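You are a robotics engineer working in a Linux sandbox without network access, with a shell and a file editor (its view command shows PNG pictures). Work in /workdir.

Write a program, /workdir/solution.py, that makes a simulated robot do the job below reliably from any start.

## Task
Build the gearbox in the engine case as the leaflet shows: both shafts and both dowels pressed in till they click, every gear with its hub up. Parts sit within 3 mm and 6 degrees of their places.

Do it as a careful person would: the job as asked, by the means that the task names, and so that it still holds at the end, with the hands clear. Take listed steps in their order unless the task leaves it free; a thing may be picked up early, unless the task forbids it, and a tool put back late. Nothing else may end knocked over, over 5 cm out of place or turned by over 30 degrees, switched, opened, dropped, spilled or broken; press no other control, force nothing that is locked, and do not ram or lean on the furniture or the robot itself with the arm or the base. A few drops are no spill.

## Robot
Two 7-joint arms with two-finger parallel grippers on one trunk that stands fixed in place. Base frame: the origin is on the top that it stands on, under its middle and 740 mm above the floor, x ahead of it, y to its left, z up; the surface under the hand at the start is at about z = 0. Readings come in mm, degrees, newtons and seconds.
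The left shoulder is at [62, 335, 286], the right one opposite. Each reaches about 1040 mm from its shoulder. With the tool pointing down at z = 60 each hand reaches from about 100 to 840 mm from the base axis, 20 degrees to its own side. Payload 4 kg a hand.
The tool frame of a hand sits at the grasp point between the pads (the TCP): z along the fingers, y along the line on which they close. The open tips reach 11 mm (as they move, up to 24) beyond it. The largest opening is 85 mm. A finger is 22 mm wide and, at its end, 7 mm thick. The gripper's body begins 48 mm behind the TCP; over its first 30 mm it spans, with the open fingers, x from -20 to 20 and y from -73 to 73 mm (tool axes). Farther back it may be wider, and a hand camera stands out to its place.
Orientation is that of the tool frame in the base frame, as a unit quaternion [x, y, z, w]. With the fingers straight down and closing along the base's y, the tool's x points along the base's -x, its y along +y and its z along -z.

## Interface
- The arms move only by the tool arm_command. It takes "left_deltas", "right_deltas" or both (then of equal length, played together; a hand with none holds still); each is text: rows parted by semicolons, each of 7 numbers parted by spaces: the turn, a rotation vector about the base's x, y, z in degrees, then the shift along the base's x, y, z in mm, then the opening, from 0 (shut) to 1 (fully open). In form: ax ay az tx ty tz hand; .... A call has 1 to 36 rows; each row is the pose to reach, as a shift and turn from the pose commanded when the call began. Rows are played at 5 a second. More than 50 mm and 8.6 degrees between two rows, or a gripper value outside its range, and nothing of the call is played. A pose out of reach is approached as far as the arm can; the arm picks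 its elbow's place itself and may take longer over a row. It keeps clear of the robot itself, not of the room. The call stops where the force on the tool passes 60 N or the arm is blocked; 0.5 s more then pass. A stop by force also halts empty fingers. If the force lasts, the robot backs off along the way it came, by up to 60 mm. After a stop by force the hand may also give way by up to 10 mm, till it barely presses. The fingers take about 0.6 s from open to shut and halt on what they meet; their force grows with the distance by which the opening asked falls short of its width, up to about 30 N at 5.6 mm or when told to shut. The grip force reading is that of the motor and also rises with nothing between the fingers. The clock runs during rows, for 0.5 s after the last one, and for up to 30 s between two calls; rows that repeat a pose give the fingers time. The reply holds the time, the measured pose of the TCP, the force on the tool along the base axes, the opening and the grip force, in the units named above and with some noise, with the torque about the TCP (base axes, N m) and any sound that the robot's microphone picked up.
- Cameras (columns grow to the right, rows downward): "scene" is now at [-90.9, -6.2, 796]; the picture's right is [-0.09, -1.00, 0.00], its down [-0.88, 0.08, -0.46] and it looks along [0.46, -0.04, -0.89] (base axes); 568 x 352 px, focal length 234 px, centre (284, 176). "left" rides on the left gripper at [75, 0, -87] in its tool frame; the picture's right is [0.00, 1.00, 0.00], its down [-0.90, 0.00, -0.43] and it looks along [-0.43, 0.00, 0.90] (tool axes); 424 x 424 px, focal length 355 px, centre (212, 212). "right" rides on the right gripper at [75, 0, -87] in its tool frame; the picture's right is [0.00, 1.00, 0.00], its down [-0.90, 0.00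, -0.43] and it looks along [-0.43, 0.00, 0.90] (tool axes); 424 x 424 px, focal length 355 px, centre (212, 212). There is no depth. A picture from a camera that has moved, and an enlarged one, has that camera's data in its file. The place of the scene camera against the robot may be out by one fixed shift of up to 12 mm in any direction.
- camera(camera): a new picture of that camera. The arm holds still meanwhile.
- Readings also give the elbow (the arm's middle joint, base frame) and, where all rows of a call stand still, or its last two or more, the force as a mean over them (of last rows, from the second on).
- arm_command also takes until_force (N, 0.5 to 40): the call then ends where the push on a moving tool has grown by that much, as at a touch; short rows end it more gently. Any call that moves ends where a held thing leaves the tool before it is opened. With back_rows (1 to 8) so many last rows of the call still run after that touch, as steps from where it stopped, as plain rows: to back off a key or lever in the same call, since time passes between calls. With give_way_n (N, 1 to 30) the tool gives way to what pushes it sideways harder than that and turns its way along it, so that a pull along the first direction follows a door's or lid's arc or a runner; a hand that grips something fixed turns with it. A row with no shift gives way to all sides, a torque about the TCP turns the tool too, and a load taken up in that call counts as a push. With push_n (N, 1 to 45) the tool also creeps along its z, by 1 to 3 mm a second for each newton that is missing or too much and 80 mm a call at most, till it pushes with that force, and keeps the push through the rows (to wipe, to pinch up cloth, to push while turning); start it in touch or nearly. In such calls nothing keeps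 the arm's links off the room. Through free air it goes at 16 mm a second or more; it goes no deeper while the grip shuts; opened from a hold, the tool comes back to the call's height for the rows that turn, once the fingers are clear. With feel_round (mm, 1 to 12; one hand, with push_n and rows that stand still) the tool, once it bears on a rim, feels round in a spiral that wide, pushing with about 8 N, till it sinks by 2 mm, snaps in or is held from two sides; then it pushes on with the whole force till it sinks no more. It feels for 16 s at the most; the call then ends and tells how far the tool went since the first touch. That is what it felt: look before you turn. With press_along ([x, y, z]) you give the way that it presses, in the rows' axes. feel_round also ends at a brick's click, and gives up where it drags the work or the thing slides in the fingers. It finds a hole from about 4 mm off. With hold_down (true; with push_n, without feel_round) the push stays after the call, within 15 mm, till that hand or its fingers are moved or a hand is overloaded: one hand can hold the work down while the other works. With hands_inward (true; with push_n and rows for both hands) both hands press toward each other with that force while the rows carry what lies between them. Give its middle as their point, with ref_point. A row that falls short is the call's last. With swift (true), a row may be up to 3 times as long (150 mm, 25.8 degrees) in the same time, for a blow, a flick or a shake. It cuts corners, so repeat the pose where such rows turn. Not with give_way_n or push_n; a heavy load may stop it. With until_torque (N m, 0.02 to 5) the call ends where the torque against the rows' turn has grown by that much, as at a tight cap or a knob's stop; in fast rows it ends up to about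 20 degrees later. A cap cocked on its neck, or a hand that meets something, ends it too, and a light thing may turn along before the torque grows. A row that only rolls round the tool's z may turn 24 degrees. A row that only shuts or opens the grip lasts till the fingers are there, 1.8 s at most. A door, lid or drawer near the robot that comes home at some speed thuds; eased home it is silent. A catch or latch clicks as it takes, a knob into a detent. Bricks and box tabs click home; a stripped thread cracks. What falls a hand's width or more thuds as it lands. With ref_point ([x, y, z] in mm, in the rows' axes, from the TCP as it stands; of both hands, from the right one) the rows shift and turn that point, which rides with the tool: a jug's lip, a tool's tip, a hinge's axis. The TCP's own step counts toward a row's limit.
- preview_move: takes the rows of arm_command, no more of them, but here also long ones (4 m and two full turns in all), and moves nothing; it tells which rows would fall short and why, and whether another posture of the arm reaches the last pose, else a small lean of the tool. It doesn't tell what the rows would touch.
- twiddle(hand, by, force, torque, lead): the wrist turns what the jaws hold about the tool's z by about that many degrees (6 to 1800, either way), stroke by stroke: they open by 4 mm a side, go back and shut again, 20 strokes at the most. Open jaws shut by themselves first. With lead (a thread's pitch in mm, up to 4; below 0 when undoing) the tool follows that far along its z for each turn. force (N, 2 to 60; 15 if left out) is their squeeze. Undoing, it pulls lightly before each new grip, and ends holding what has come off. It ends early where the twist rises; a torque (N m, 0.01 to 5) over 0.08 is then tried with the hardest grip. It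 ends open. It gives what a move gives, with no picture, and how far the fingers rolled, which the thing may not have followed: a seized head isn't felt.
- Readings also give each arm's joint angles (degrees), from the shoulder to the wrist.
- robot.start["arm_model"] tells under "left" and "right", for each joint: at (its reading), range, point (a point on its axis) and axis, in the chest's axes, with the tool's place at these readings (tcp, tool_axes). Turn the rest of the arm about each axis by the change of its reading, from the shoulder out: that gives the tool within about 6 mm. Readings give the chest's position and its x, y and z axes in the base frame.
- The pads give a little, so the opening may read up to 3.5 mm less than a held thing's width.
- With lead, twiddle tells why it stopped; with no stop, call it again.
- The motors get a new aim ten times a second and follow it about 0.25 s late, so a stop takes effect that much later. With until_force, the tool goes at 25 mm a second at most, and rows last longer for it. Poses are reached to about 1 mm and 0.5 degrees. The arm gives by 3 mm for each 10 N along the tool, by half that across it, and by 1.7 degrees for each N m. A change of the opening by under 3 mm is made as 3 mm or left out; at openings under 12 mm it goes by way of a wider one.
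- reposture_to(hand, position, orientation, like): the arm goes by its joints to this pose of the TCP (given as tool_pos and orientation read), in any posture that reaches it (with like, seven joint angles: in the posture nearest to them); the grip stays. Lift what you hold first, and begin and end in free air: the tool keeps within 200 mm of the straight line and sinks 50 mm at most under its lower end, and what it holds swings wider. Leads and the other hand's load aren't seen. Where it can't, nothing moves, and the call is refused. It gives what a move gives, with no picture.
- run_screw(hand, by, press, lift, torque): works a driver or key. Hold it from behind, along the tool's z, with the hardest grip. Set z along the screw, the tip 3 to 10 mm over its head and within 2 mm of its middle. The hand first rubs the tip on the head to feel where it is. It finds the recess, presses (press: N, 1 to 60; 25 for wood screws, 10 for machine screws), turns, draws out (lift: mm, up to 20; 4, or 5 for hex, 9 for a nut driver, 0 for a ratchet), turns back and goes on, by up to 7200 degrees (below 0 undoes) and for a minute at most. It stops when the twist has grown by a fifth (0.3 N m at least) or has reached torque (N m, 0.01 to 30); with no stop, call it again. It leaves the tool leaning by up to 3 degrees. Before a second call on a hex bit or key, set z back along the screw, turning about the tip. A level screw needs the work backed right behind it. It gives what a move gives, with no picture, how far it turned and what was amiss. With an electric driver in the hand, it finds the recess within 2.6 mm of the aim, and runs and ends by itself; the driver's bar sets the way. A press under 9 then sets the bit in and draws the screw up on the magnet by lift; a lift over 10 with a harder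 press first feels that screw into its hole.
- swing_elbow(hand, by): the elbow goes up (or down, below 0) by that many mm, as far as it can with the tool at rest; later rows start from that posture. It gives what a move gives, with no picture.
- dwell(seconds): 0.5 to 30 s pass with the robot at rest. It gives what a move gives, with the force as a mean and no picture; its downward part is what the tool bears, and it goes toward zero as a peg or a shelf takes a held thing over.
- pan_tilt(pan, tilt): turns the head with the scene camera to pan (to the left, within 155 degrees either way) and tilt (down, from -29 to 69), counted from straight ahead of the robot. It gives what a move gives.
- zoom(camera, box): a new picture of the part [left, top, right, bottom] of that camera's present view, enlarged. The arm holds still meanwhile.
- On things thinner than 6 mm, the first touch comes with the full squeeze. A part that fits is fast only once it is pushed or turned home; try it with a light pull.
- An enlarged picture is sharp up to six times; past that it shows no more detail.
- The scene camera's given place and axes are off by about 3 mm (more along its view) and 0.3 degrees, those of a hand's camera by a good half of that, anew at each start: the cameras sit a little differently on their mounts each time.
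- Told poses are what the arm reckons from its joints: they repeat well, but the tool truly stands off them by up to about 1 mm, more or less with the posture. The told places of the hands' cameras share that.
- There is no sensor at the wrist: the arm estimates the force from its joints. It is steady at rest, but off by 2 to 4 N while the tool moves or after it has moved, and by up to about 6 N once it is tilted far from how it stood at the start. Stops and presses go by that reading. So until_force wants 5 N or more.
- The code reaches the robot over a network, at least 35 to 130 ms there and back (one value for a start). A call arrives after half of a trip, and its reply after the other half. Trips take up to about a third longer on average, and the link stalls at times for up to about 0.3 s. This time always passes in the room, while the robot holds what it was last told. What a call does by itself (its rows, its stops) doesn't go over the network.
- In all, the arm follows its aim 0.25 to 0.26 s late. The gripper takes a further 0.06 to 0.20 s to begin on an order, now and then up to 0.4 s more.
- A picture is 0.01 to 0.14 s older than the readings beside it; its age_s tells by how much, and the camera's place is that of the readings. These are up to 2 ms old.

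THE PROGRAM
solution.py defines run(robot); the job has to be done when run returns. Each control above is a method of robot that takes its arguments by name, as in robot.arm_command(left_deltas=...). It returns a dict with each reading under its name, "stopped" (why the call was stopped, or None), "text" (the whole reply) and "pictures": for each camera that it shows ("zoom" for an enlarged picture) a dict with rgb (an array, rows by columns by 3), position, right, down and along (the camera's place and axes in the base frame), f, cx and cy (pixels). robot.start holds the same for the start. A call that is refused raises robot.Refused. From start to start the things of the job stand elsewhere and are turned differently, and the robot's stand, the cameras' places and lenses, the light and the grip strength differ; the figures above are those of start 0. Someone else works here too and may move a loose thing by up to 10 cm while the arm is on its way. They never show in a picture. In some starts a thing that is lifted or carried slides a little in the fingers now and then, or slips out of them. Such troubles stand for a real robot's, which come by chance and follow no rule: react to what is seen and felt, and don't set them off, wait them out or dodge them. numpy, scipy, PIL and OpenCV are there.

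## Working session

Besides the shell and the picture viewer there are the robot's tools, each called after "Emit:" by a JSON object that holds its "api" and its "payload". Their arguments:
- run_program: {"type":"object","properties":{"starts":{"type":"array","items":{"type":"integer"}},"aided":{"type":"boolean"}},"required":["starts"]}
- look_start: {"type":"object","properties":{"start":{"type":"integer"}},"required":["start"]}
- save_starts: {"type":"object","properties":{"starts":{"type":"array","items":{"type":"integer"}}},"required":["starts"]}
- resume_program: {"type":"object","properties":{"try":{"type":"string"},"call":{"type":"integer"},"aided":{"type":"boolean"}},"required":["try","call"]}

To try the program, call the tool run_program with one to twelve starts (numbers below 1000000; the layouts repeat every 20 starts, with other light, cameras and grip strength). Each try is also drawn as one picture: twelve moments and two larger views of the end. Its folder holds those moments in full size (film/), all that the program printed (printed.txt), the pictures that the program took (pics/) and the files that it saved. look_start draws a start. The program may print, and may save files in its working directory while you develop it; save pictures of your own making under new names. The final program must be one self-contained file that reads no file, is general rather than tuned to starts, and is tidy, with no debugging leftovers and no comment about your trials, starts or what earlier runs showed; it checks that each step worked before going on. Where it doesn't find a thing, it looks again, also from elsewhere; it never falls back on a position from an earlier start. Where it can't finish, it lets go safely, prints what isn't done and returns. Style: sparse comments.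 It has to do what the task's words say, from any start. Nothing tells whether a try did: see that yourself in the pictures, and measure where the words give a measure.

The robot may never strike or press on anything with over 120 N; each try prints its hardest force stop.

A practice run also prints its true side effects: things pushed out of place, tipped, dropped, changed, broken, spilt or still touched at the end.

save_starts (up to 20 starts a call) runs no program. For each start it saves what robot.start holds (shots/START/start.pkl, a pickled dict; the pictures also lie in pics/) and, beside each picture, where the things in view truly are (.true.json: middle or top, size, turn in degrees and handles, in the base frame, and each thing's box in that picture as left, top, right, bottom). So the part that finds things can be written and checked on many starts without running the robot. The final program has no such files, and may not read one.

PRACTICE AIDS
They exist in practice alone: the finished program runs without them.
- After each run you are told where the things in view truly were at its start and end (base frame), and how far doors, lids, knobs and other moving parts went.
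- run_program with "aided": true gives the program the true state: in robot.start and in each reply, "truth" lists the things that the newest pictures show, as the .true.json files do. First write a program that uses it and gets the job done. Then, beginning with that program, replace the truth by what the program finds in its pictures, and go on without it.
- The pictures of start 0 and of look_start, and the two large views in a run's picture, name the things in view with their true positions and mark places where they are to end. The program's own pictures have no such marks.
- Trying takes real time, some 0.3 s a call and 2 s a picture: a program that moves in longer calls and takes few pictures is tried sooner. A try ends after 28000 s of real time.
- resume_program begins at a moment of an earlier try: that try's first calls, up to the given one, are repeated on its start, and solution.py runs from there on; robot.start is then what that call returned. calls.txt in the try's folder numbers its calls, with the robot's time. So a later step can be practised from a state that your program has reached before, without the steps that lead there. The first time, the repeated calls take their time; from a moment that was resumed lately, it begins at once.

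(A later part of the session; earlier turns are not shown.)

```bash
cd /workdir; cat dev/p6_plan.py dev/trace.py dev/vt.py dev/sub.py lg.sh an.sh
```

```text
# ---------------------------------------------------------------- room to move

MARGINS = 1, 4, 12


class Space:
    """The heights of all that one arm has to keep clear of, on a grid of 1 mm."""
    corner, size = np.array([-100, -800]), np.array([950, 1600])

    def __init__(self, bench, arm, without=()):
        self.bench, self.arm = bench, arm
        board, case = bench.board, bench.case
        solids = [board.at(solid) for solid in (BOARD_BLOCK, MAT_BLOCK, RACK_BLOCK)] + bench.bodies(without)
        solids += [case.at(np.c_[CASE_WALL, np.full(len(CASE_WALL), CASE_FLOOR)]), *map(case.at, CASE_POSTS)]
        solids += [case.at(cylinder(7.3, FLANGE, centre=lug)) for lug in LUGS]
        solids += [case.at(np.vstack([cylinder(3.4, FLANGE, centre=end) for end in ends]))
                   for ends in zip(CASE_WALL, CASE_WALL[1:])]
        solids += [bench.leaflet.at(block((-212, 212), (z * LEAFLET_SLOPE - 2, 195), (0, z + 3)))
                   for z in range(0, LEAFLET_TOP, 3)]
        for side in (-1, 1):
            # Past the ends of the board, where the parts give out, there may be rags and a wall.
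            edge = max([400] + [side * board.local(part.pose.p)[0] for part in bench.parts if part.pose]) + 45
            solids += [board.at(block((edge + z / 1.5, 900), (z / 2 - 85, 600), (0, z)) * [side, 1, 1])
                       for z in range(0, 151, 10)]
            solids += [board.at(block((690, 900), (-500, 600), (0, 2000 if side > 0 else 220)) * [side, 1, 1])]
        heights = self.drawn(solids)
        self.heights = {}
        for margin in MARGINS:
            # The robot's own parts are drawn amply, and less so for the ways than for the places they lead to.
            own = [cylinder(66 - margin, 350, centre=arm.shoulder[:2]), cylinder(80 - margin, 900),
                   cylinder(66 - margin, 900, centre=arm.shoulder[:2] * [1, -1]),
                   cylinder(97 - margin, 900, centre=arm.rest.at(15 * X)[:2] * [1, -1])]
            self.heights[margin] = np.maximum(cv2.dilate(heights, np.ones((2 * margin + 1,) * 2)), self.drawn(own))

    def drawn(self, solids):
        heights = np.zeros(self.size[::-1], np.float32)
        for solid in sorted(solids, key=lambda points: points[:, 2].max()):
            cells = (solid[:, :2] - self.corner).round().astype(np.int32)
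            cv2.fillConvexPoly(heights, cv2.convexHull(cells), float(solid[:, 2].max()))
        return heights

    def under(self, points, margin):
        i, j = np.clip((points[:, :2] - self.corner).round().astype(int), 0, self.size - 1).T
        return self.heights[margin][j, i]

    def gap(self, pose, opening, margin, load=np.zeros((0, 3))):
        """How far the hand could sink before it comes within the margin of something."""
        pads, rest = hand_points(round(opening))
        near, far = pose.at(np.vstack([pads, load])), pose.at(rest)
        return min((near[:, 2] - self.under(near, margin)).min(), (far[:, 2] - self.under(far, margin)).min() - margin)

    def squeeze(self, pose, opening):
        """A cost that grows as the room round the hand gets tight."""
        return sum(cost for margin, cost in ((4, 4.0), (12, 1.5)) if self.gap(pose, opening, margin) < -2.5)

    def under_shelf(self, q):
        tool, elbow = self.arm.forward(q)
        forearm = np.linspace(tool.p - HAND * tool.axis, elbow, 8)
        edge = np.array([self.bench.board.p[0] + 90, 625])
        return np.hypot(*(edge - forearm[:, ::2]).clip(0).T).min() > 50

    def posture(self, pose, like=None):
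        q = self.arm.posture(pose, like)
        return q if q is not None and self.under_shelf(q) else None

    def roomy(self, pose, margin):
        return self.gap(pose, max(self.arm.width, self.arm.opening), margin, self.arm.carried()) > margin

    def straight(self, goal):
        """Whether a short straight move to the goal will do."""
        postures = [self.posture(pose, self.arm.joints) for pose in self.arm.line(goal, 5)]
        return (all(q is not None and np.abs(q - self.arm.joints).max() < 35 for q in postures)
                and all(self.roomy(pose, 4) for pose in self.arm.line(goal, 5)))

    def passable(self, a, b, margin):
        return all(self.under_shelf(q) and self.roomy(self.arm.forward(q)[0], margin)
                   for q in np.linspace(a, b, int(np.abs(b - a).max() / 2) + 2))

    def route(self, goal):
        """A pose above the hand and postures from there to above the goal, all with room to spare."""
        arm = self.arm
        outer, inner = (Pose(arm.mirror @ point, tool_axes(azimuth * arm.sign))
                        for point, azimuth in (([260, 320, 200], 0), ([270, 130, 200], -40)))
        for margin, vias in product((12, 4), ([], [outer], [inner], [outer, inner], [inner, outer])):
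            for floor in range(60, 281, 10):
                poses = [stop.shifted(Z * max(floor - stop.p[2], 0)) for stop in (arm.aim, *vias, goal)]
                postures = [arm.joints if near(poses[0], arm.aim, 1, 1) else self.posture(poses[0], arm.joints)]
                postures += map(self.posture, poses[1:])
                if all(q is not None for q in postures) and all(
                        self.passable(a, b, margin) for a, b in zip(postures, postures[1:])):
                    return poses[0], postures
        raise Trouble(f'no free way for the {arm.side} arm')

    def flat_spots(self, count=4):
        """Bare places on the board or the table, handy for the arm, to set a part down."""
        spots = []
        for x in range(-400, 401, 20):
            for y in range(-200, 201, 20):
                point = self.bench.board.at([x, y, 0])
                point[2] = self.bench.ground(point)
                tops = self.under(point + np.vstack([cylinder(r, 0) for r in range(0, 101, 20)]), 12).reshape(6, -1)
                room = np.argmax(np.r_[(np.abs(tops - point[2]) > 2.5).any(1), True])
                q = self.arm.posture(Pose(point + 25 * Z, tool_axes(bearing(point - self.arm.shoulder))))
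                if room > 2 and q is not None:
                    cost = strain(q) - 2 * room + np.linalg.norm(point - self.bench.case.p) / 60 + 3 * (point[2] == 0)
                    spots.append((cost, len(spots), point))
        kept = []
        for _, _, point in sorted(spots):
            if all(np.linalg.norm(point - other) > 50 for other in kept):
                kept.append(point)
        return kept[:count]


# ---------------------------------------------------------------- choosing how to hold and to set down

Grasp = namedtuple('Grasp', 'cost arm pose width opening')
Release = namedtuple('Release', 'cost pose opening q')


def strain(q):
    """A cost for postures near the limits of the elbow, the wrist and its roll."""
    return max(q[3] - 134, 0) * .4 + max(45 - q[3], 0) * .15 + max(abs(q[5]) - 95, 0) * .2 + max(abs(q[6]) - 140, 0) * .1


def pad_pose(frame, spin, pitch, corner, low, width):
    """Tool pose with the pads' lowest corner at a given height over the frame's origin and so far to the side."""
    R = tool_axes(spin, pitch)
    across, along = 11 * np.cos(np.radians(pitch)), 11 * np.sin(np.radians(abs(pitch)))
    tips = np.copysign(1, pitch) * (corner + across) * heading(spin) + (low + along) * Z
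    return frame @ Pose(tips - tip_depth(width) * R[:, 2], R)


def grips(shape, pose, purpose):
    """Tool poses that close on the part, each with the width and a cost."""
    width = shape.width
    if purpose == 'lay':
        frame = Pose(shape.middle(pose), turn(Z, bearing(pose.axis)))
        ways = [(0, width), (180, width)] + [(90, shape.height), (270, shape.height)] * (shape is DOWEL)
        for (spin, span), pitch, roll in product(ways, (0, -15, 15, -30, 30), (0, -12, 12)):
            rolled = frame @ Pose(np.zeros(3), turn(heading(spin), roll))
            last = 4 if shape is DOWEL and span == width else -4
            for corner, side in product(range(-11, last + 1, 5), (1,) if pitch else (1, -1)):
                cost = .1 * abs(pitch) + .2 * abs(corner + 11 - abs(pitch) / 4) + 3 * (span != width)
                yield pad_pose(rolled, spin, pitch or side * .01, corner, max(.9 - width / 2, -6), span), span, cost
        return
    ends = [(pose.p, pose.axis), (pose.at(Z * shape.height), -pose.axis)][:1 + shape.two_way]
    for foot, axis in [end for end in ends if end[1][2] > -.5]:
        frame = Pose(foot, np.eye(3) if axis[2] > .9975 else swing(Z, axis) @ turn(Z, bearing(axis)))
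        if axis[2] > .5:
            for size in (0, 10) if shape is DOWEL else (0, 10, 20, 30, 40, 50, 60):
                for pitch, spin in product({size, -size}, range(0, 360, 15)):
                    corner = -11 * max(1 - size / 35, .3)
                    yield pad_pose(frame, spin, pitch, corner, shape.grip_level, width), width, .12 * size
        elif purpose == 'stand' or isinstance(shape, Shaft):
            for size, side, roll in product((35, 45, 55), (1, -1), (0, -12, 12)):
                corner = min(width / 2 - .9 - 22 * np.cos(np.radians(size)), -3)
                low = 1.5 if shape.two_way else shape.grip_level
                yield pad_pose(frame, 90 - 90 * side + roll, side * size, corner, low, width), width, .1 * abs(size - 45)


def squared(shape, hold):
    """How a part comes to lie between the pads: they centre it and turn it into their plane."""
    axis = unit(hold.axis * ([1, 0, 1] if abs(hold.axis[1]) < .7 else Y))
    return Pose(shape.middle(hold) * [1, 0, 1] - axis * shape.height / 2, swing(hold.axis, axis) @ hold.R)


def footing(shape, hold, purpose):
    """The point on which a held part is to stand and its upward direction, in the tool frame."""
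    if purpose == 'lay':
        up = unit(hold.axis * hold.axis[2] - Z)
        return shape.middle(hold) - shape.width / 2 * up, up
    if shape.two_way and hold.axis[2] > 0:
        return hold.at(Z * shape.height), -hold.axis
    return hold.p, hold.axis


def poses_over(point, foot, up):
    level = swing(up, Z)
    level = turn(Z, 90 - bearing(level[:, 1])) @ level
    return [Pose(point - R @ foot, R) for R in (turn(Z, a) @ level for a in range(0, 360, 15))]


def releases(space, part, hold, width, purpose, spots=()):
    """The ways in which the arm can bring a held part to its seat or to a free spot."""
    case = space.bench.case
    foot, up = footing(part.shape, hold, purpose)
    slides = purpose == 'fit' and not part.pressed_in
    rise = part.entry - part.seat.p[2] if purpose == 'fit' else 0
    spare = rise - 20 if slides else rise - 6 if rise else 2
    found = []
    for rank, point in enumerate([case.at(part.seat.p)] if purpose == 'fit' else spots):
        for pose in poses_over(point, foot, up):
            if space.posture(pose.shifted(Z * (rise + 20))) is None:
                continue
            for opening in (width + 12, width + 6):
                short = max(.4 - min(space.gap(pose, w, 1) for w in (width, opening)), 0)
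                short = short + 2 if short and slides else short
                low = pose.shifted(Z * short)
                q = space.posture(low)
                if short <= spare + .8 and q is not None:
                    cost = strain(q) + space.squeeze(low, opening) + short * (.04 if slides else 1) + rank
                    found.append(Release(cost + (opening < width + 12), low, opening, q))
                    break
    return found


def detour(arm, pose, q, kept):
    """A cost for the way to a pose, and for giving up the axes that were chosen before."""
    changed = kept is not None and Rotation.from_matrix(pose.R @ kept.T).magnitude() > np.radians(9)
    return np.abs(q - arm.joints).max() / 90 + 5 * changed


def best_grasp(spaces, part, active, kept=None):
    """The best way to take a part: straight to its seat if it can be, else to set it down more handily."""
    shape = part.shape
    for purpose in ('fit', 'stand', 'lay'):
        if purpose == 'lay' and abs(part.pose.axis[2]) >= .5:
            break
        found = []
        for space in spaces:
            arm, options = space.arm, {}
            spots = space.flat_spots() if purpose != 'fit' else ()
            for pose, width, cost in grips(shape, part.pose, purpose):
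                q = space.posture(pose)
                if q is None or space.posture(pose.shifted(60 * Z - 20 * pose.axis)) is None:
                    continue
                for opening in (width + 14, width + 7, width + 4):
                    short = max(.5 - min(space.gap(pose, width, 1), space.gap(pose, opening, 1),
                                         space.gap(pose.shifted(-20 * pose.axis), opening, 1)), 0)
                    if short < 2:
                        break
                else:
                    continue
                pose = pose.shifted(Z * short)
                hold = squared(shape, pose.inverse() @ part.pose)
                key = np.round(np.r_[footing(shape, hold, purpose)[1] * 8, width]).astype(int).tobytes()
                if key not in options:
                    options[key] = releases(space, part, hold, width, purpose, spots)
                if options[key]:
                    cost += min(release.cost + np.abs(release.q - q).max() / 100 for release in options[key])
                    cost += (strain(q) + space.squeeze(pose, opening) + 40 / (opening - width)
                             + 1.5 * short + 6 * abs(pose.R[2, 1]) + angle(pose.axis, -Z) / 40
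                             + detour(arm, pose, q, kept) + 1.5 * (arm is not active))
                    found.append(Grasp(cost, arm, pose, width, opening))
        if found:
            return min(found, key=lambda grasp: grasp.cost)
    return None


# ======================= development tracer =======================
import pickle, time, traceback, os
from PIL import Image
np.set_printoptions(suppress=True, precision=1, linewidth=220)
_LOG = open('log.txt', 'w'); _S = dict(n=0, depth=0, t=0, pic=0, truth=[], troubles=[])
def _log(*a): print('%3d %5.1f' % (_S['n'], _S['t']), ' ' * _S['depth'], *a, file=_LOG, flush=True)
class _Robot:
    def __init__(s, r): s.r = r; s.start = r.start; s.Refused = r.Refused
    def __getattr__(s, name):
        f = getattr(s.r, name)
        def call(**k):
            try: r = f(**k)
            except Exception as e: _log('REFUSED', name, str(e)[:300]); raise
            _S['n'] += 1; _S['t'] = r.get('time_s', _S['t'])
            if r.get('truth') and r.get('pictures'): _S['truth'] = r['truth']
            side = k.get('hand') or ('left' if 'left_deltas' in k else 'right' if 'right_deltas' in k else None)
            extra = [l[:200] for l in r['text'].split('\n') if not l.startswith(('left', 'right', 'chest', 'head pan', 'time_s', 'stops so far', 'picture', 'truth', 'zoom'))]
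            extra = [l.replace('the force on the tool changed by as much as was asked', 'FORCE').split('; the commanded')[0] for l in extra]
            if side:
                opts = {a: b for a, b in k.items() if a not in ('left_deltas', 'right_deltas', 'hand', 'position', 'orientation', 'like')}
                R = Rotation.from_quat(r[side + '_orientation']).as_matrix()
                _log('.', name[:3], side[0], opts or '', np.array(r[side + '_tool_pos']), 'az%.0f t%.1f' % (bearing(R[:, 1]) + 90, angle(R[:, 2], -Z)), 'F', np.array(r[side + '_ft_force']), 'w', r[side + '_width'], extra or '')
            return r
        return call
def _overlay(pic, shape, pose, tag):
    im = (255 * (pic.rgb / 255) ** .7).astype(np.uint8); im[pic.mask < .5, 2] = 140
    _, px, _ = pic.trace(shape.contour(pose.local(pic.pose.p)), pose)
    for u in px:
        if np.abs(u).max() < 1e4: cv2.circle(im, tuple(u.round().astype(int).tolist()), 0 + (im.shape[1] > 600), (255, 0, 0), -1)
    Image.fromarray(im).save('o%03d_%s.jpg' % (_S['n'], tag), quality=88)
def _true(part, seat=False):
    name = 'hollow dowel' if part.shape is DOWEL else part.name
    ts = [t for t in _S['truth'] if t['name'] == name]
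    pose = _JOB.bench.case @ part.seat if seat else _JOB.bench.pose_of(part)
    if not ts or not pose: return ''
    m = part.shape.middle(pose); t = min(ts, key=lambda t: np.linalg.norm(m - t['centre']))
    return 'TRUE %s t%s err %s' % (t['centre'], t.get('tilt'), m - t['centre'])
_PICS = []
def _wrapfit(name):
    f = globals()[name]
    def g(picture, shape, *a, **k):
        outer = not _S['pic']; _S['pic'] += 1
        try: fit = f(picture, shape, *a, **k)
        finally: _S['pic'] -= 1
        if outer and _S.get('in') not in ('survey', 'search', None) and not (name == 'refine' and _S['in'] == 'check_hold'):
            m = shape.middle(fit.pose); d = m - (shape.middle(a[0]) if isinstance(a[0], Pose) else a[0])
            _log('~', name, '%.2f' % fit.score, m, 'moved', d, 'tilt %.1f' % tilt_of(fit.pose))
            _overlay(picture, shape, fit.pose, _S['in'])
            _PICS.append(dict(n=_S['n'], where=_S['in'], fn=name, rgb=cv2.imencode('.png', picture.rgb.astype(np.uint8))[1], mask=np.packbits(picture.mask > .5), pose=tuple(picture.pose), f=picture.f, centre=picture.centre,
                              shape=[i for i, s in enumerate(SHAPES) if s is shape][0], start=tuple(a[0]), fit=(fit.score, tuple(fit.pose)), truth=_S['truth'], tool=tuple(_JOB.arm.pose), side=_JOB.arm.side))
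        return fit
    globals()[name] = g
SHAPES = [CASE, MAIN_SHAFT, COUNTERSHAFT, *SILVER, *BLACK, BUSH, DOWEL, BOARD, LEAFLET, PADS]
for _n in ('find', 'polish', 'refine'): _wrapfit(_n)
def _dump():
    t = lambda p: p and tuple(p); b = _JOB.bench
    pickle.dump(dict(board=t(b.board), case=t(b.case), leaflet=t(b.leaflet), parts=[(t(p.pose), p.fitted) for p in b.parts], active=_JOB.arms.index(_JOB.arm), truth=_S['truth'],
        arms=[dict(pose=t(a.pose), aim=t(a.aim), joints=a.joints, width=a.width, opening=a.opening, hold=t(a.hold), load=a.load and b.parts.index(a.load)) for a in _JOB.arms]), open('state%03d.pkl' % _S['n'], 'wb'))
def _wrap(name):
    f = getattr(Job, name)
    def g(self, *a, **k):
        part = a[0] if a and isinstance(a[0], Part) else None
        _log('>', name, part.name if part else ''); _S['depth'] += 1; old = _S.get('in'); _S['in'] = name
        try:
            r = f(self, *a, **k)
            part = part or (self.arm.load if name == 'check_hold' else None)
            if name == 'survey':
                for p in self.bench.loose(): _log('  ', p.name, p.pose and (p.shape.middle(p.pose), round(tilt_of(p.pose))))
                _log('   case', self.bench.case.p, 'scene', self.scene_error, 'lens', [a.lens.pose.p for a in self.arms])
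            if name in ('spot', 'check_hold', 'seen_seated'): _log('=', r, _true(part, name == 'seen_seated'))
            if name == 'approach': _log('= grasp %.1f' % r.cost, r.arm.side, r.pose.p, 'w %.0f open %.0f' % (r.width, r.opening))
            if name == 'plan_release': _log('=', r[0], '%.1f' % r[1].cost, r[1].pose.p, 'open %.0f' % r[1].opening)
            return r
        except Trouble as e:
            if not getattr(e, 'seen', 0): e.seen = 1; _log('TROUBLE', e); _dump(); _S['troubles'].append('%d:%s' % (_S['n'], str(e).replace('the ', '')[:45]))
            if len(_S['troubles']) > MAX_TROUBLES or len({t.split(':')[1] for t in _S['troubles'][-3:]} | {len(_S['troubles']) > 2}) == 2 and len(_S['troubles']) > 2 and 'slip' not in _S['troubles'][-1]: raise SystemError('too many troubles')
            raise
        finally: _S['depth'] -= 1; _S['in'] = old
    setattr(Job, name, g)
MAX_TROUBLES = 7
for _n, _f in list(vars(Job).items()):
    if callable(_f) and _n not in ('__init__', 'space', 'over', 'depth', 'use', 'build', 'mosaic', 'let_go'): _wrap(_n)
_mosaic = Job.mosaic
def _m(self):
    p = _mosaic(self); pickle.dump(dict(rgb=p.rgb.astype(np.uint8), pose=tuple(p.pose), f=p.f, centre=p.centre), open('mosaic%03d.pkl' % _S['n'], 'wb')); return p
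Job.mosaic = _m
_init = Job.__init__
def _i(self, robot):
    global _JOB
    _JOB = self; _init(self, robot)
Job.__init__ = _i
_run = run
def run(robot):
    t0 = time.time()
    try: _run(_Robot(robot))
    except Exception: _log(traceback.format_exc()); print(traceback.format_exc().strip().split('\n')[-1][:100])
    pickle.dump(_PICS, open('fits.pkl', 'wb'))
    print('fitted %d, %d calls, sim %.0f s, real %.0f s' % (sum(p.fitted for p in _JOB.bench.parts), _S['n'], _S['t'], time.time() - t0), _S['troubles'])
import sys,glob,pickle,time
src=''.join(open('/workdir/dev/'+f).read() for f in sorted(__import__('os').listdir('/workdir/dev')) if f[0]=='p' and f[1].isdigit())
exec(compile(src,'lib','exec'))
from PIL import Image
np.set_printoptions(suppress=True,precision=2,linewidth=200)
NAMES={'largest silver gear':SILVER[0],'large silver gear':SILVER[1],'small silver gear':SILVER[2],'smallest silver gear':SILVER[3],'small black gear':BLACK[0],'middle black gear':BLACK[1],'large black gear':BLACK[2],'bronze bush':BUSH,'hollow dowel':DOWEL,'black main shaft':MAIN_SHAFT,'silver countershaft':COUNTERSHAFT}
def overlay(pic,items,scale=1,gamma=.7):
    im=(255*(pic.rgb/255)**gamma).astype(np.uint8); im=cv2.resize(im,None,fx=scale,fy=scale,interpolation=cv2.INTER_CUBIC)
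    for sh,pose in items:
        _,px,_=pic.trace(sh.contour(pose.local(pic.pose.p)),pose)
        for u in px:
            if np.abs(u).max()<1e4: cv2.circle(im,tuple(((u+.5)*scale-.5).round().astype(int)),1,(255,0,0),-1)
    return im
def grid(ims,cols,out='/tmp/m.png'):
    h=max(i.shape[0] for i in ims); w=max(i.shape[1] for i in ims); M=np.zeros((h*((len(ims)+cols-1)//cols),w*cols,3),np.uint8)
    for k,i in enumerate(ims): M[k//cols*h:k//cols*h+i.shape[0],k%cols*w:k%cols*w+i.shape[1]]=i
    Image.fromarray(M).save(out)
import json
def truth(start,extra=()):
    T=list(extra)
    for f in glob.glob('/workdir/shots/%d/pics/*.true.json'%(start%20)):
        d=json.load(open(f)); T+=d if isinstance(d,list) else d.get('things',[])
    out=[]
    for t in T:
        if not any(o['name']==t['name'] and np.linalg.norm(np.subtract(o['centre'],t['centre']))<5 for o in out): out.append(t)
    return out
def surveys():
    for f in sorted(glob.glob('/workdir/runs/*_start*/survey.pkl')):
        c=pickle.load(open(f,'rb')); n=int(f.split('start')[1].split('/')[0]); yield n,Picture.of(c),truth(n,c.get('truth',()))
SHAPES = [CASE, MAIN_SHAFT, COUNTERSHAFT, *SILVER, *BLACK, BUSH, DOWEL, BOARD, LEAFLET, PADS]
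class Fake:
    def __init__(s,n): s.start=pickle.load(open('/workdir/shots/%d/start.pkl'%n,'rb'))
def fits(run):
    out=[]
    for d in pickle.load(open(glob.glob('/workdir/runs/%s*/fits.pkl'%run)[0],'rb')):
        rgb=cv2.imdecode(d['rgb'],1); p=Picture(rgb,Pose(*d['pose']),d['f'],d['centre']); p.mask=np.unpackbits(d['mask'])[:rgb.shape[0]*rgb.shape[1]].reshape(rgb.shape[:2]).astype(np.float32)
        d['pic']=p; d['shape']=SHAPES[d['shape']]; d['fit']=Fit(d['fit'][0],Pose(*d['fit'][1])); d['tool']=Pose(*d['tool']); d['start']=Pose(*d['start']) if len(d['start'])==2 else np.array(d['start']); out.append(d)
    return out
def state(run,n):
    d=glob.glob('/workdir/runs/%s*'%run)[0]; s=pickle.load(open(d+'/state%03d.pkl'%n,'rb')); P=lambda t: t and Pose(*t)
    job=Job(Fake(int(d.split('start')[1])%20)); b=job.bench; b.board,b.case,b.leaflet=P(s['board']),P(s['case']),P(s['leaflet'])
    for p,(pose,f) in zip(b.parts,s['parts']): p.pose,p.fitted=P(pose),f
    for a,v in zip(job.arms,s['arms']):
        a.pose,a.aim,a.hold,a.joints,a.width,a.opening=P(v['pose']),P(v['aim']),P(v['hold']),v['joints'],v['width'],v['opening']; a.load=None if v['load'] is None else b.parts[v['load']]
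    job.arm=job.arms[s['active']]; job.truth=s['truth']; return job
def mosaic(run,n):
    c=pickle.load(open(glob.glob('/workdir/runs/%s*'%run)[0]+'/mosaic%03d.pkl'%n,'rb')); return Picture(c['rgb'],Pose(*c['pose']),c['f'],c['centre'])
import glob
def sub(old, new, count=1):
    hits=[(f,open(f).read()) for f in sorted(glob.glob('/workdir/dev/p[1-9]_*.py'))+['/workdir/dev/trace.py']]
    hits=[(f,s) for f,s in hits if old in s]
    assert sum(s.count(old) for f,s in hits)==count,(old,[(f,s.count(old)) for f,s in hits])
    for f,s in hits: open(f,'w').write(s.replace(old,new))
def between(a, b, new):
    hits=[(f,open(f).read()) for f in sorted(glob.glob('/workdir/dev/p[1-9]_*.py'))]
    hits=[(f,s) for f,s in hits if a in s]; assert len(hits)==1 and hits[0][1].count(a)==1,(a,[f for f,s in hits])
    f,s=hits[0]; i=s.index(a); j=s.index(b,i+1) if b else len(s); open(f,'w').write(s[:i]+new+s[j:])
#!/bin/bash
# lg.sh RUNGLOB FROM TO : log lines for calls FROM..TO without the bookkeeping lines
cat /workdir/runs/$1*/log.txt | awk -v a=$2 -v b=$3 '$1+0>=a && $1+0<=b' | grep -v -E "> (travel|plan_release|approach|find_case|check_hold|spot|take|put|park|hover_over|seated|seen_seated)|^ *(File|return|r = f|~|\^|raise|self\.|During|Trace)" | sed -E 's/ +/ /g; s/\(right hand\)|\(left hand\)//; s/until_force/uf/; s/stopped in row/row/' | cut -c1-${4:-200}
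#!/bin/bash
# an.sh RUN : large forces, stops and case positions in a log
cat /workdir/runs/$1*/log.txt | python3 -c "
import sys,re
last=None
for l in sys.stdin:
    m=re.search(r'F \[\s*(\S+)\s+(\S+)\s+(\S+?)\s*\]',l); big=m and max(abs(float(v)) for v in m.groups())>9 and 'snap' not in l
    c=re.search(r'~ refine \S+ \[\s*(\S+)\s+(\S+)\s+(\S+?)\s*\] moved \[\s*(\S+)\s+(\S+)',l); mv=c and max(abs(float(c[4])),abs(float(c[5])))>3
    if big or mv or 'TROUBLE' in l or 'stopped' in l and 'FORCE' not in l or 'REFUSED' in l or 'thud' in l or 'feel_round' in l or '> press_home' in l or '> search' in l: print(re.sub(' +',' ',l.rstrip())[:${2:-150}])
"
```

```bash
cd /workdir; cat dev/p7_job.py
```

```text
# ---------------------------------------------------------------- the job

class Job:
    def __init__(self, robot):
        self.robot = robot
        self.arms = [Arm(robot, side) for side in ('left', 'right')]
        self.arm = self.arms[1]
        self.bench = Bench()
        self.scene_error = np.zeros(3)
        self.trouble = None

    def space(self):
        return Space(self.bench, self.arm, [self.arm.load])

    def travel(self, goal):
        arm, space = self.arm, self.space()
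        if not space.straight(goal):
            above, postures = space.route(goal)
            while not near(above, arm.aim, 1, 1):
                arm.move(above)
                above, postures = space.route(goal)
            for a, b in zip(postures, postures[1:]):
                for q in np.linspace(a, b, int(np.abs(b - a).max() / 70) + 2)[1:]:
                    arm.settle(q)
        arm.move(goal)

    def park(self):
        if not near(self.arm.aim, self.arm.rest, 5, 5):
            self.travel(self.arm.rest)

    def use(self, arm):
        if arm is not self.arm:
            self.park()
            self.arm = arm

    # Looking

    def mosaic(self):
        """The bench as the head sees it, put together from six enlarged pictures."""
        self.robot.pan_tilt(pan=0, tilt=62)
        whole, f = Picture.of(self.robot.start['pictures']['scene']), 1200
        tile = np.array(whole.rgb.shape[1::-1])
        size = tile * whole.f / f
        shots = [[self.robot.zoom(camera='scene', box=np.r_[corner, corner + size].tolist())['pictures']['zoom']
                  for corner in whole.centre + .5 + size * [(-1.5, row), (-.5, row), (.5, row)]] for row in (-1, 0)]
        rgb = np.vstack([np.hstack([shot['rgb'] for shot in row]) for row in shots])
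        return Picture.of(dict(shots[0][0], rgb=rgb, f=f, cx=1.5 * tile[0], cy=tile[1]), self.scene_error)

    def survey(self):
        """Finds the case and all loose parts anew."""
        bench, first = self.bench, self.bench.board is None
        if not first:
            self.park()
        picture = self.mosaic()
        board = bench.find_board(picture)
        if board.score < .3:
            raise Trouble('the parts board is not in view')
        if first:
            sight = picture.pose.p - board.pose.p
            self.scene_error = -sight * board.pose.p[2] / sight[2]
            picture.pose = picture.pose.shifted(self.scene_error)
        bench.board = Pose((board.pose.p + first * self.scene_error) * [1, 1, 0], turn(Z, bearing(board.pose.R[:, 0])))
        bench.case, bench.leaflet = bench.find_case(picture).pose, bench.find_leaflet(picture).pose
        bench.scan(picture, bench.board.p, (460, 240), [part for part in bench.loose() if part is not self.arm.load])
        if first:
            case, middle = bench.case, bench.case.at([-20, 0, DECK])
            self.hover_over(middle)
            self.find_case(middle, 140)
            error, bench.case = (bench.case.p - case.p) * [1, 1, 0], case
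            self.scene_error += error
            bench.shift(error)

    def hover_over(self, point, facing=None):
        """Brings the camera of the handier arm high over a point, if need be with the tool's y facing a given way."""
        options = []
        for arm in self.arms if facing is None and not self.arm.load else [self.arm]:
            space = Space(self.bench, arm, [arm.load])
            for azimuth, pitch, away in product(range(0, 360, 15), (0, -20, 20), (210, 170)):
                R = tool_axes(azimuth, pitch)
                pose = Pose(point - R @ [15, 0, away], R)
                q = space.posture(pose)
                if q is not None and space.roomy(pose, 12):
                    way = np.abs(q - arm.joints).max() / 80 if facing is None else angle(R[:, 1], facing) / 5
                    options.append((strain(q) + way + abs(pitch) / 5 - away / 40 + (arm is not self.arm), arm, pose))
        if not options:
            raise Trouble('a place is out of reach')
        _, arm, pose = min(options, key=lambda option: option[0])
        self.use(arm)
        self.travel(pose)

    def search(self):
        """Goes over the bench with the hand cameras for the parts that the head did not find."""
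        bench = self.bench
        grid = [bench.board.at([x, y * way, 16]) for x, way in zip((-360, -180, 0, 180, 360), (1, -1, 1, -1, 1))
                for y in (-150, 0, 150)]
        for place in bench.suspects[:3] + grid:
            missing = [part for part in bench.loose() if not part.pose]
            if not missing:
                return
            try:
                self.hover_over(place)
            except Trouble:
                continue
            bench.scan(self.arm.look(place, 125), place, (125, 125), missing)
        bench.mistakes.clear()

    def find_case(self, point, half):
        bench = self.bench
        picture = self.arm.look(point, half)
        for body in bench.bodies():
            picture.hide(body)
        fit = refine(picture, CASE, bench.case, [3, 3, 1, .1, .1, 1], (2, 1, .5))
        if fit.score < .6:
            elsewhere = bench.find_case(self.arm.look(point, 300)).pose
            fit = max(fit, refine(picture, CASE, elsewhere, [3, 3, 1, .1, .1, 1], (2, 1, .5)), key=score_of)
        if fit.score < .4:
            raise Trouble('the case is not where it was')
        bench.case = fit.pose

    def spot(self, part):
        """Finds a loose part anew from close by; tells whether it lay where it was thought to."""
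        bench, shape = self.bench, part.shape
        middle = shape.middle(part.pose)
        picture = self.arm.look(middle, max(shape.radius, shape.height / 3) + 25)
        picture.hide(bench.leaflet.at(LEAFLET_SHEET))
        fit = find(picture, shape, middle, 14, [4, 4, 2, 5, 5, 5])
        if fit.score > .6 and looks_right(picture, shape, fit.pose):
            part.pose = bench.settled(picture, shape, fit.pose)
            return True
        part.pose = None
        bench.scan(self.arm.look(middle, 200), middle, (130, 130), [part])
        if not part.pose or np.linalg.norm(shape.middle(part.pose) - middle) > 20:
            bench.mistakes.append((shape, middle))
        if not part.pose:
            raise Trouble(f'the {part.name} is not where it was')
        return False

    def check_hold(self):
        """Sees how the part lies in the hand now."""
        arm = self.arm
        shape = arm.load.shape
        picture = arm.look(shape.middle(arm.load.pose), max(shape.radius, shape.height / 2) + 12)
        picture.pose = arm.pose.inverse() @ picture.pose
        picture.mask[:] = 1
        slack = [.05, .2, 2, .05, .05, 5] if arm.load.pressed_in else [1.5, .3, 2, .3, 2, 5]
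        fit = polish(picture, shape, arm.hold, slack)
        if fit.score < .55:
            pivot, down = Pose(Z * (tip_depth(arm.width) - 5), np.eye(3)), -arm.pose.R[2] * [1, 0, 1]
            guesses = [Pose(pivot.p + slide * down, turn(Y, tilt)) @ pivot.inverse() @ arm.hold
                       for slide, tilt in product(range(-3, 13, 3), range(-24, 25, 6))]
            other = max((refine(picture, shape, guess, [2, .3, 2, .5, 4, 3], (1.5, .8)) for guess in guesses),
                        key=score_of)
            other = polish(picture, shape, other.pose, [2, .3, 2, .5, 4, 3])
            fit = other if other.score > fit.score + .1 else fit
        if fit.score > .4:
            arm.hold = fit.pose
            arm.load.pose = arm.pose @ arm.hold

    def seen_seated(self, part):
        bench, shape = self.bench, part.shape
        seat = bench.case @ part.seat
        picture = self.arm.look(shape.middle(seat), max(shape.radius, shape.height / 2) + 20)
        for shaft in [other for other in bench.parts if other.fitted and isinstance(other.shape, Shaft)]:
            pose = bench.pose_of(shaft)
            picture.hide(pose.at(shaft.shape.above(seat.p[2] + shape.height - pose.p[2])))
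        fit = polish(picture, shape, seat, [.7, .7, 4, 2, 2, 5])
        return fit.score > .45 and np.linalg.norm(fit.pose.p - seat.p) < 3 + 3 * part.pressed_in and tilt_of(fit.pose) < 6

    def seated(self, part):
        """Whether the part shows at its seat, from where the hand is or else from above."""
        if self.arm.lens.sees(self.arm.pose.local(self.bench.case.at(part.seat.p))) and self.seen_seated(part):
            return True
        seat = self.bench.case.at(part.seat.p)
        self.hover_over(seat, self.bench.case.R[:, 0] * self.arm.sign)
        self.find_case(seat, 130)
        return self.seen_seated(part)

    # Taking

    def approach(self, part):
        """Hovers over the part till the arm that is to take it has had a fresh look at it."""
        fresh, kept = False, None
        for looks in range(5):
            middle = part.shape.middle(part.pose)
            grasp = best_grasp([Space(self.bench, arm, [part]) for arm in self.arms], part, self.arm, kept)
            if not grasp and fresh:
                break
            if not grasp:
                self.hover_over(middle)
                fresh = self.spot(part)
                continue
            hover = grasp.pose.shifted(-20 * grasp.pose.axis)
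            tips = hover.at(hand_points(round(grasp.opening))[0])[:, 2].min()
            hover = hover.shifted(Z * max(part.pose.at(part.shape.hull)[:, 2].max() + 35 - tips, 20))
            if fresh and grasp.arm is self.arm:
                self.arm.opening = min(grasp.opening, OPENING)
                self.travel(hover)
                return grasp
            self.use(grasp.arm)
            self.arm.opening = min(grasp.opening + 20, OPENING)
            up = part.pose.axis if abs(part.pose.axis[2]) > .6 else Z
            if looks and not fresh or abs(unit(hover.at(self.arm.lens.pose.p) - middle) @ up) < .7:
                self.hover_over(middle, hover.R[:, 1])
            else:
                self.travel(hover)
            fresh, kept = self.spot(part), grasp.pose.R
        raise Trouble(f'no way to take the {part.name}')

    def take(self, part):
        shape = part.shape
        if not part.pose:
            raise Trouble(f'the {part.name} cannot be found')
        grasp = self.approach(part)
        arm, hover, planned = self.arm, self.arm.aim, part.pose
        arm.move(grasp.pose.shifted(-20 * grasp.pose.axis), 15)
        picture = arm.look(shape.middle(planned), max(shape.radius, shape.height / 3) + 12)
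        fit = polish(picture, shape, planned, [2, 2, .1, .1, .1, 3])
        if fit.score < .35:
            raise Trouble(f'the {part.name} has been moved')
        part.pose = fit.pose
        goal = grasp.pose.shifted(shape.middle(part.pose) - shape.middle(planned))
        if not arm.feel(goal) and np.linalg.norm(arm.pose.p - goal.p) > 2.5:
            raise Trouble(f'something is in the way of the {part.name}')
        arm.grip(0)
        if abs(arm.width - grasp.width) > 3:
            raise Trouble(f'the {part.name} is not between the fingers')
        arm.load, arm.hold, arm.load_width = part, squared(shape, arm.pose.inverse() @ part.pose), arm.width
        arm.move(arm.aim.shifted(Z * min(hover.p[2] - arm.aim.p[2], 40)), 10)

    # Putting

    def plan_release(self, kept):
        arm, space = self.arm, self.space()
        for purpose in ('fit', 'stand', 'lay'):
            spots = space.flat_spots() if purpose != 'fit' else ()
            options = releases(space, arm.load, arm.hold, arm.width, purpose, spots)
            if options:
                return purpose, min(options, key=lambda way: way.cost + 1.5 * detour(arm, way.pose, way.q, kept))
        raise Trouble(f'no way to set the {arm.load.name} down')

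    def over(self, pose, height):
        """The pose raised till the lowest point of the load is at a height."""
        return pose.shifted(Z * (height - pose.at(self.arm.carried())[:, 2].min()))

    def put(self, part):
        arm, bench, fresh = self.arm, self.bench, False
        for _ in range(6):
            purpose, release = self.plan_release(arm.aim.R if fresh else None)
            foot = release.pose.at(arm.carried())[:, 2].min()
            above = bench.case.p[2] + part.entry + (35 if part.pressed_in else 15) if purpose == 'fit' else foot + 35
            hover = self.over(release.pose, above)
            if fresh and near(hover, arm.aim, 12, 8):
                break
            seat = bench.case.at(part.seat.p * [1, 1, 0] + DECK * Z)
            slanted = angle(hover.axis, -Z) > 23
            if purpose == 'fit' and slanted:
                self.hover_over(seat, hover.R[:, 1])
                self.find_case(seat, 130)
            self.travel(hover)
            if purpose == 'fit' and not slanted:
                self.find_case(seat, 70 if part.pressed_in else 120)
            self.check_hold()
            fresh = True
        else:
            raise Trouble(f'no steady hold on the {part.name}')
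        if purpose != 'fit':
            arm.move(self.over(release.pose, foot + 8), 15)
            arm.feel(release.pose, 6, 2)
            self.let_go(release, hover)
        elif part.pressed_in:
            self.press_in(part, release, hover)
        else:
            self.slide_on(part, release, hover)

    def let_go(self, release, hover):
        self.arm.grip(release.opening)
        self.arm.move(self.arm.aim.shifted(Z * (hover.p[2] - self.arm.aim.p[2])), 20)

    def depth(self, part):
        """How far the foot of the held part is below the mouth of its seat."""
        foot, _ = footing(part.shape, self.arm.hold, 'fit')
        return part.entry - self.bench.case.local(self.arm.pose.at(foot))[2]

    def slide_on(self, part, release, hover):
        arm = self.arm
        arm.move(hover.shifted(-8 * Z))
        arm.feel(release.pose)
        if self.depth(part) < 8:
            arm.move(hover)
            return
        self.let_go(release, hover)
        part.pose = None
        part.fitted = self.seated(part)
        if not part.fitted:
            raise Trouble(f'the {part.name} is not at its seat')

    def press_in(self, part, release, hover):
        arm, clicks = self.arm, self.arm.clicks
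        full = part.entry - part.seat.p[2]
        arm.move(hover.shifted(-31 * Z), 15)
        arm.feel(release.pose.shifted(-2 * Z), 8, 1.5)
        if self.depth(part) < 3:
            arm.play([arm.aim] * 10, push_n=10, feel_round=2.5, press_along=[0, 0, -1])
        if self.depth(part) < 3:
            arm.move(hover, 10)
            return
        if arm.clicks == clicks:
            arm.feel(arm.aim.shifted(-Z * (full - self.depth(part) + 10)), 30, 1.5)
        part.fitted = arm.clicks > clicks
        arm.play([arm.aim.shifted(Z * (arm.pose.p[2] - arm.aim.p[2]))])
        self.let_go(release, hover.shifted(Z * part.shape.height / 2))
        part.pose = None
        if not part.fitted:
            self.press_home(part)

    def press_home(self, part):
        """Pushes on top of a part that stands in its seat with the shut fingers."""
        arm, clicks = self.arm, self.arm.clicks
        top = self.bench.case.at(part.seat.at(Z * part.shape.height))
        R = swing(arm.aim.axis, -Z) @ arm.aim.R
        above = Pose(top + Z * (tip_depth(0) + 25), R)
        self.travel(above)
        arm.grip(0)
        arm.feel(above.shifted(-38 * Z), 38, 2)
        part.fitted = arm.clicks > clicks
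        arm.move(above)
        if not part.fitted:
            raise Trouble(f'the {part.name} did not click')

    # The whole

    def recover(self, part):
        """Lets go of what is not held, and finds out how things stand."""
        arm = self.arm
        if not arm.load:
            arm.grip(max(arm.opening, arm.width + 10))
            by_seat = np.linalg.norm((arm.aim.p - self.bench.case.at(part.seat.p))[:2]) < 80
            if by_seat and not part.fitted and not part.pose and self.seated(part):
                part.fitted = not part.pressed_in
                if part.pressed_in:
                    self.press_home(part)
        self.survey()

    def install(self, part):
        for _ in range(12):
            try:
                if self.trouble:
                    self.recover(part)
                self.trouble = None
                if not all(loose.pose for loose in self.bench.loose()):
                    self.search()
                if not part.fitted and not self.arm.load:
                    self.take(part)
                if not part.fitted:
                    self.put(part)
            except Trouble as trouble:
                self.trouble = trouble
            if part.fitted:
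                return
        raise self.trouble or Trouble(f'the {part.name} does not go on')

    def build(self):
        for arm in self.arms:
            arm.wake()
        self.survey()
        for part in self.bench.parts:
            self.install(part)
        self.park()


def run(robot):
    job = Job(robot)
    try:
        job.build()
    except (Trouble, robot.Refused) as trouble:
        print(f'Stopped: {trouble}. Not fitted:', ', '.join(part.name for part in job.bench.loose()) or 'nothing')
```

```bash
cd /workdir; ls runs | tail -25; ./lg.sh 022_start17 15 60 170
```

```text
019_start3
019_start4
019_start5
019_start6
020_start3
020_start4
020_start5
020_start6
020_start7
020_start8
021_start10
021_start11
021_start12
021_start6
021_start7
021_start9
022_start10
022_start11
022_start13
022_start14
022_start15
022_start16
022_start17
022_start18
022_start19
 20 43.2 . rep r [ 260. -319.7 199.9] az0 t0.3 F [-0.9 -0.2 0.9] w 85.3 
 21 46.5 . rep r [ 362.9 -169.3 235.1] az75 t0.1 F [-1.1 0.1 -0.1] w 85.3 
 22 49.8 . rep r [345.7 47.5 242.6] az150 t0.2 F [0.1 1.6 2.8] w 85.3 
 23 50.7 . arm r [345.6 48.4 242.6] az150 t0.2 F [-1.1 0. 1.7] w 85.3 
 24 50.7 ~ refine 0.21 [331.4 35.8 26.2] moved [-1.4 0.4 -0.8] tilt 0.0
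 25 50.7 ~ refine 0.85 [325.6 38.8 27. ] moved [ 1. -0. -0.] tilt 0.0
 25 50.7 ~ refine 0.86 [325.6 38.8 26.7] moved [ 0. -0. -0.3] tilt 0.0
 25 50.7 black main shaft (array([ 440.6, -130. , 71. ]), 0)
 25 50.7 silver countershaft (array([ 440.2, -190. , 71. ]), 0)
 25 50.7 largest silver gear (array([195.8, 332. , 14.8]), 13)
 25 50.7 large silver gear (array([449.5, 409.1, 20.2]), 0)
 25 50.7 small black gear (array([ 387.3, -124.9, 20.3]), 1)
 25 50.7 small silver gear (array([447.5, 172.2, 20.1]), 0)
 25 50.7 middle black gear (array([ 244.8, -265.8, 20.2]), 1)
 25 50.7 smallest silver gear (array([241.9, 217.4, 20.4]), 1)
 25 50.7 large black gear (array([ 202. , -104.3, 14.3]), 18)
 25 50.7 bronze bush (array([ 360.3, -254.3, 18. ]), 2)
 25 50.7 first dowel (array([ 392.5, -166.2, 17.4]), 92)
 25 50.7 second dowel (array([468.7, -52. , 17.2]), 89)
 25 50.7 case [325.6 38.8 14. ] scene [-6.1 3.5 -2.1] lens [array([ 73.9, 0.9, -88.3]), array([ 74.8, -1. , -86.4])]
 25 50.7 > install black main shaft
 26 55.1 . arm r [ 440.8 -130.3 184.5] az105 t0.2 F [-1.5 1.4 0.4] w 50.3 
 27 55.1 ~ find 0.86 [ 440.3 -129. 72.8] moved [-0.3 1. 1.8] tilt 0.1
 27 55.1 ~ refine 0.86 [ 440.5 -129.7 71. ] moved [ 0. -0. 0.] tilt 0.0
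 27 55.1 = True TRUE [440.0, -130.0, 71.0] t0 err [0.5 0.3 0. ]
 28 58.6 . arm r [ 440.7 -129.9 184.6] az105 t0.1 F [-1.5 1.4 0.4] w 29.9 
 28 58.6 = grasp 3.3 right [ 440.5 -129.7 84.5] w 16 open 30
 29 60.6 . arm r [ 439.9 -129.7 104.1] az105 t0.1 F [-2.3 1. 1.3] w 29.9 
 30 60.6 ~ polish 0.85 [ 440.2 -129.8 71.1] moved [-0.2 -0.2 0.1] tilt 0.1
 31 62.3 . arm r {'uf': 8} [ 439.8 -129.8 84.3] az105 t0.1 F [-2.4 -0.2 1. ] w 29.9 
 32 63.6 . arm r [ 439.8 -129.7 84.4] az105 t0.1 F [-2.1 0. 1.4] w 16.7 
 33 65.4 . arm r [ 440.2 -130.3 124.6] az105 t0.1 F [-1.6 0.8 -0.7] w 16.7 
 33 65.4 = fit 0.0 [325.4 39. 88.3] open 29
 34 67.7 . arm r [325.1 38.7 135.3] az120 t0.3 F [-3.1 0.8 -1.4] w 16.7 
 35 67.7 ~ refine 0.73 [325.6 38.9 27.5] moved [0. 0.1 0.5] tilt 0.0
 36 67.7 ~ polish 0.33 [-0.3 0. 15. ] moved [-0. 0. 1.6] tilt 180.0
 36 67.7 ~ polish 0.71 [-1.4 -0. 33.9] moved [-1. -0.1 5.9] tilt 176.9
 36 67.7 = None TRUE [325.0, 38.0, 100.0] t0 err [ 0.9 -0.5 1.4]
 36 67.7 = fit 0.0 [325.8 38.5 109.4] open 29
 37 69.3 . arm r [325.5 38.2 157.5] az120 t3.2 F [-1.4 -0.4 -0.3] w 16.7 
 38 69.3 ~ refine 0.81 [325.5 38.7 27.8] moved [-0.1 -0.2 0.3] tilt 0.0
 39 69.3 ~ polish 0.69 [-1.4 -0. 33.9] moved [0. 0. 0.] tilt 176.9
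 39 69.3 = None TRUE [325.0, 40.0, 122.0] t3 err [ 0.5 -1.3 1.6]
 39 69.3 = fit 0.0 [325.6 38.3 109.8] open 29
 39 69.3 > press_in black main shaft
 40 71.0 . arm r [325.9 38.1 126.4] az120 t3.2 F [-1.3 -0.9 -0.4] w 16.7 
 41 72.8 . arm r {'uf': 8} [325.3 38.2 124.2] az120 t3.2 F [-2.3 -0.2 -0.9] w 16.7 ['row 6 : FORCE']
 42 89.9 . arm r {'push_n': 10, 'feel_round': 2.5, 'press_along': [0, 0, -1]} [324.9 40.7 121.8] az119 t3.4 F [-2.6 -1.1 7.9] w 16.7 ['the right tool went since the first
 43 91.6 . arm r [325. 40. 150.7] az120 t3.2 F [-2.3 -0.1 -0.1] w 16.7 
 43 91.6 TROUBLE the right arm did not arrive: None
 43 91.6 > recover black main shaft
 43 91.6 > survey 
 44 92.6 . arm r [325.1 39.7 152.7] az120 t3.2 F [-0.6 0.5 -0.2] w 16.7 
 44 92.6 TROUBLE the right arm did not arrive: None
 44 92.6 > recover black main shaft
 44 92.6 > survey 
 45 93.7 . arm r [325.4 39.9 162.7] az120 t3.1 F [-2. -0.5 -0.1] w 16.7 
 45 93.7 TROUBLE the right arm did not arrive: None
 45 93.7 Traceback (most recent call last):
```

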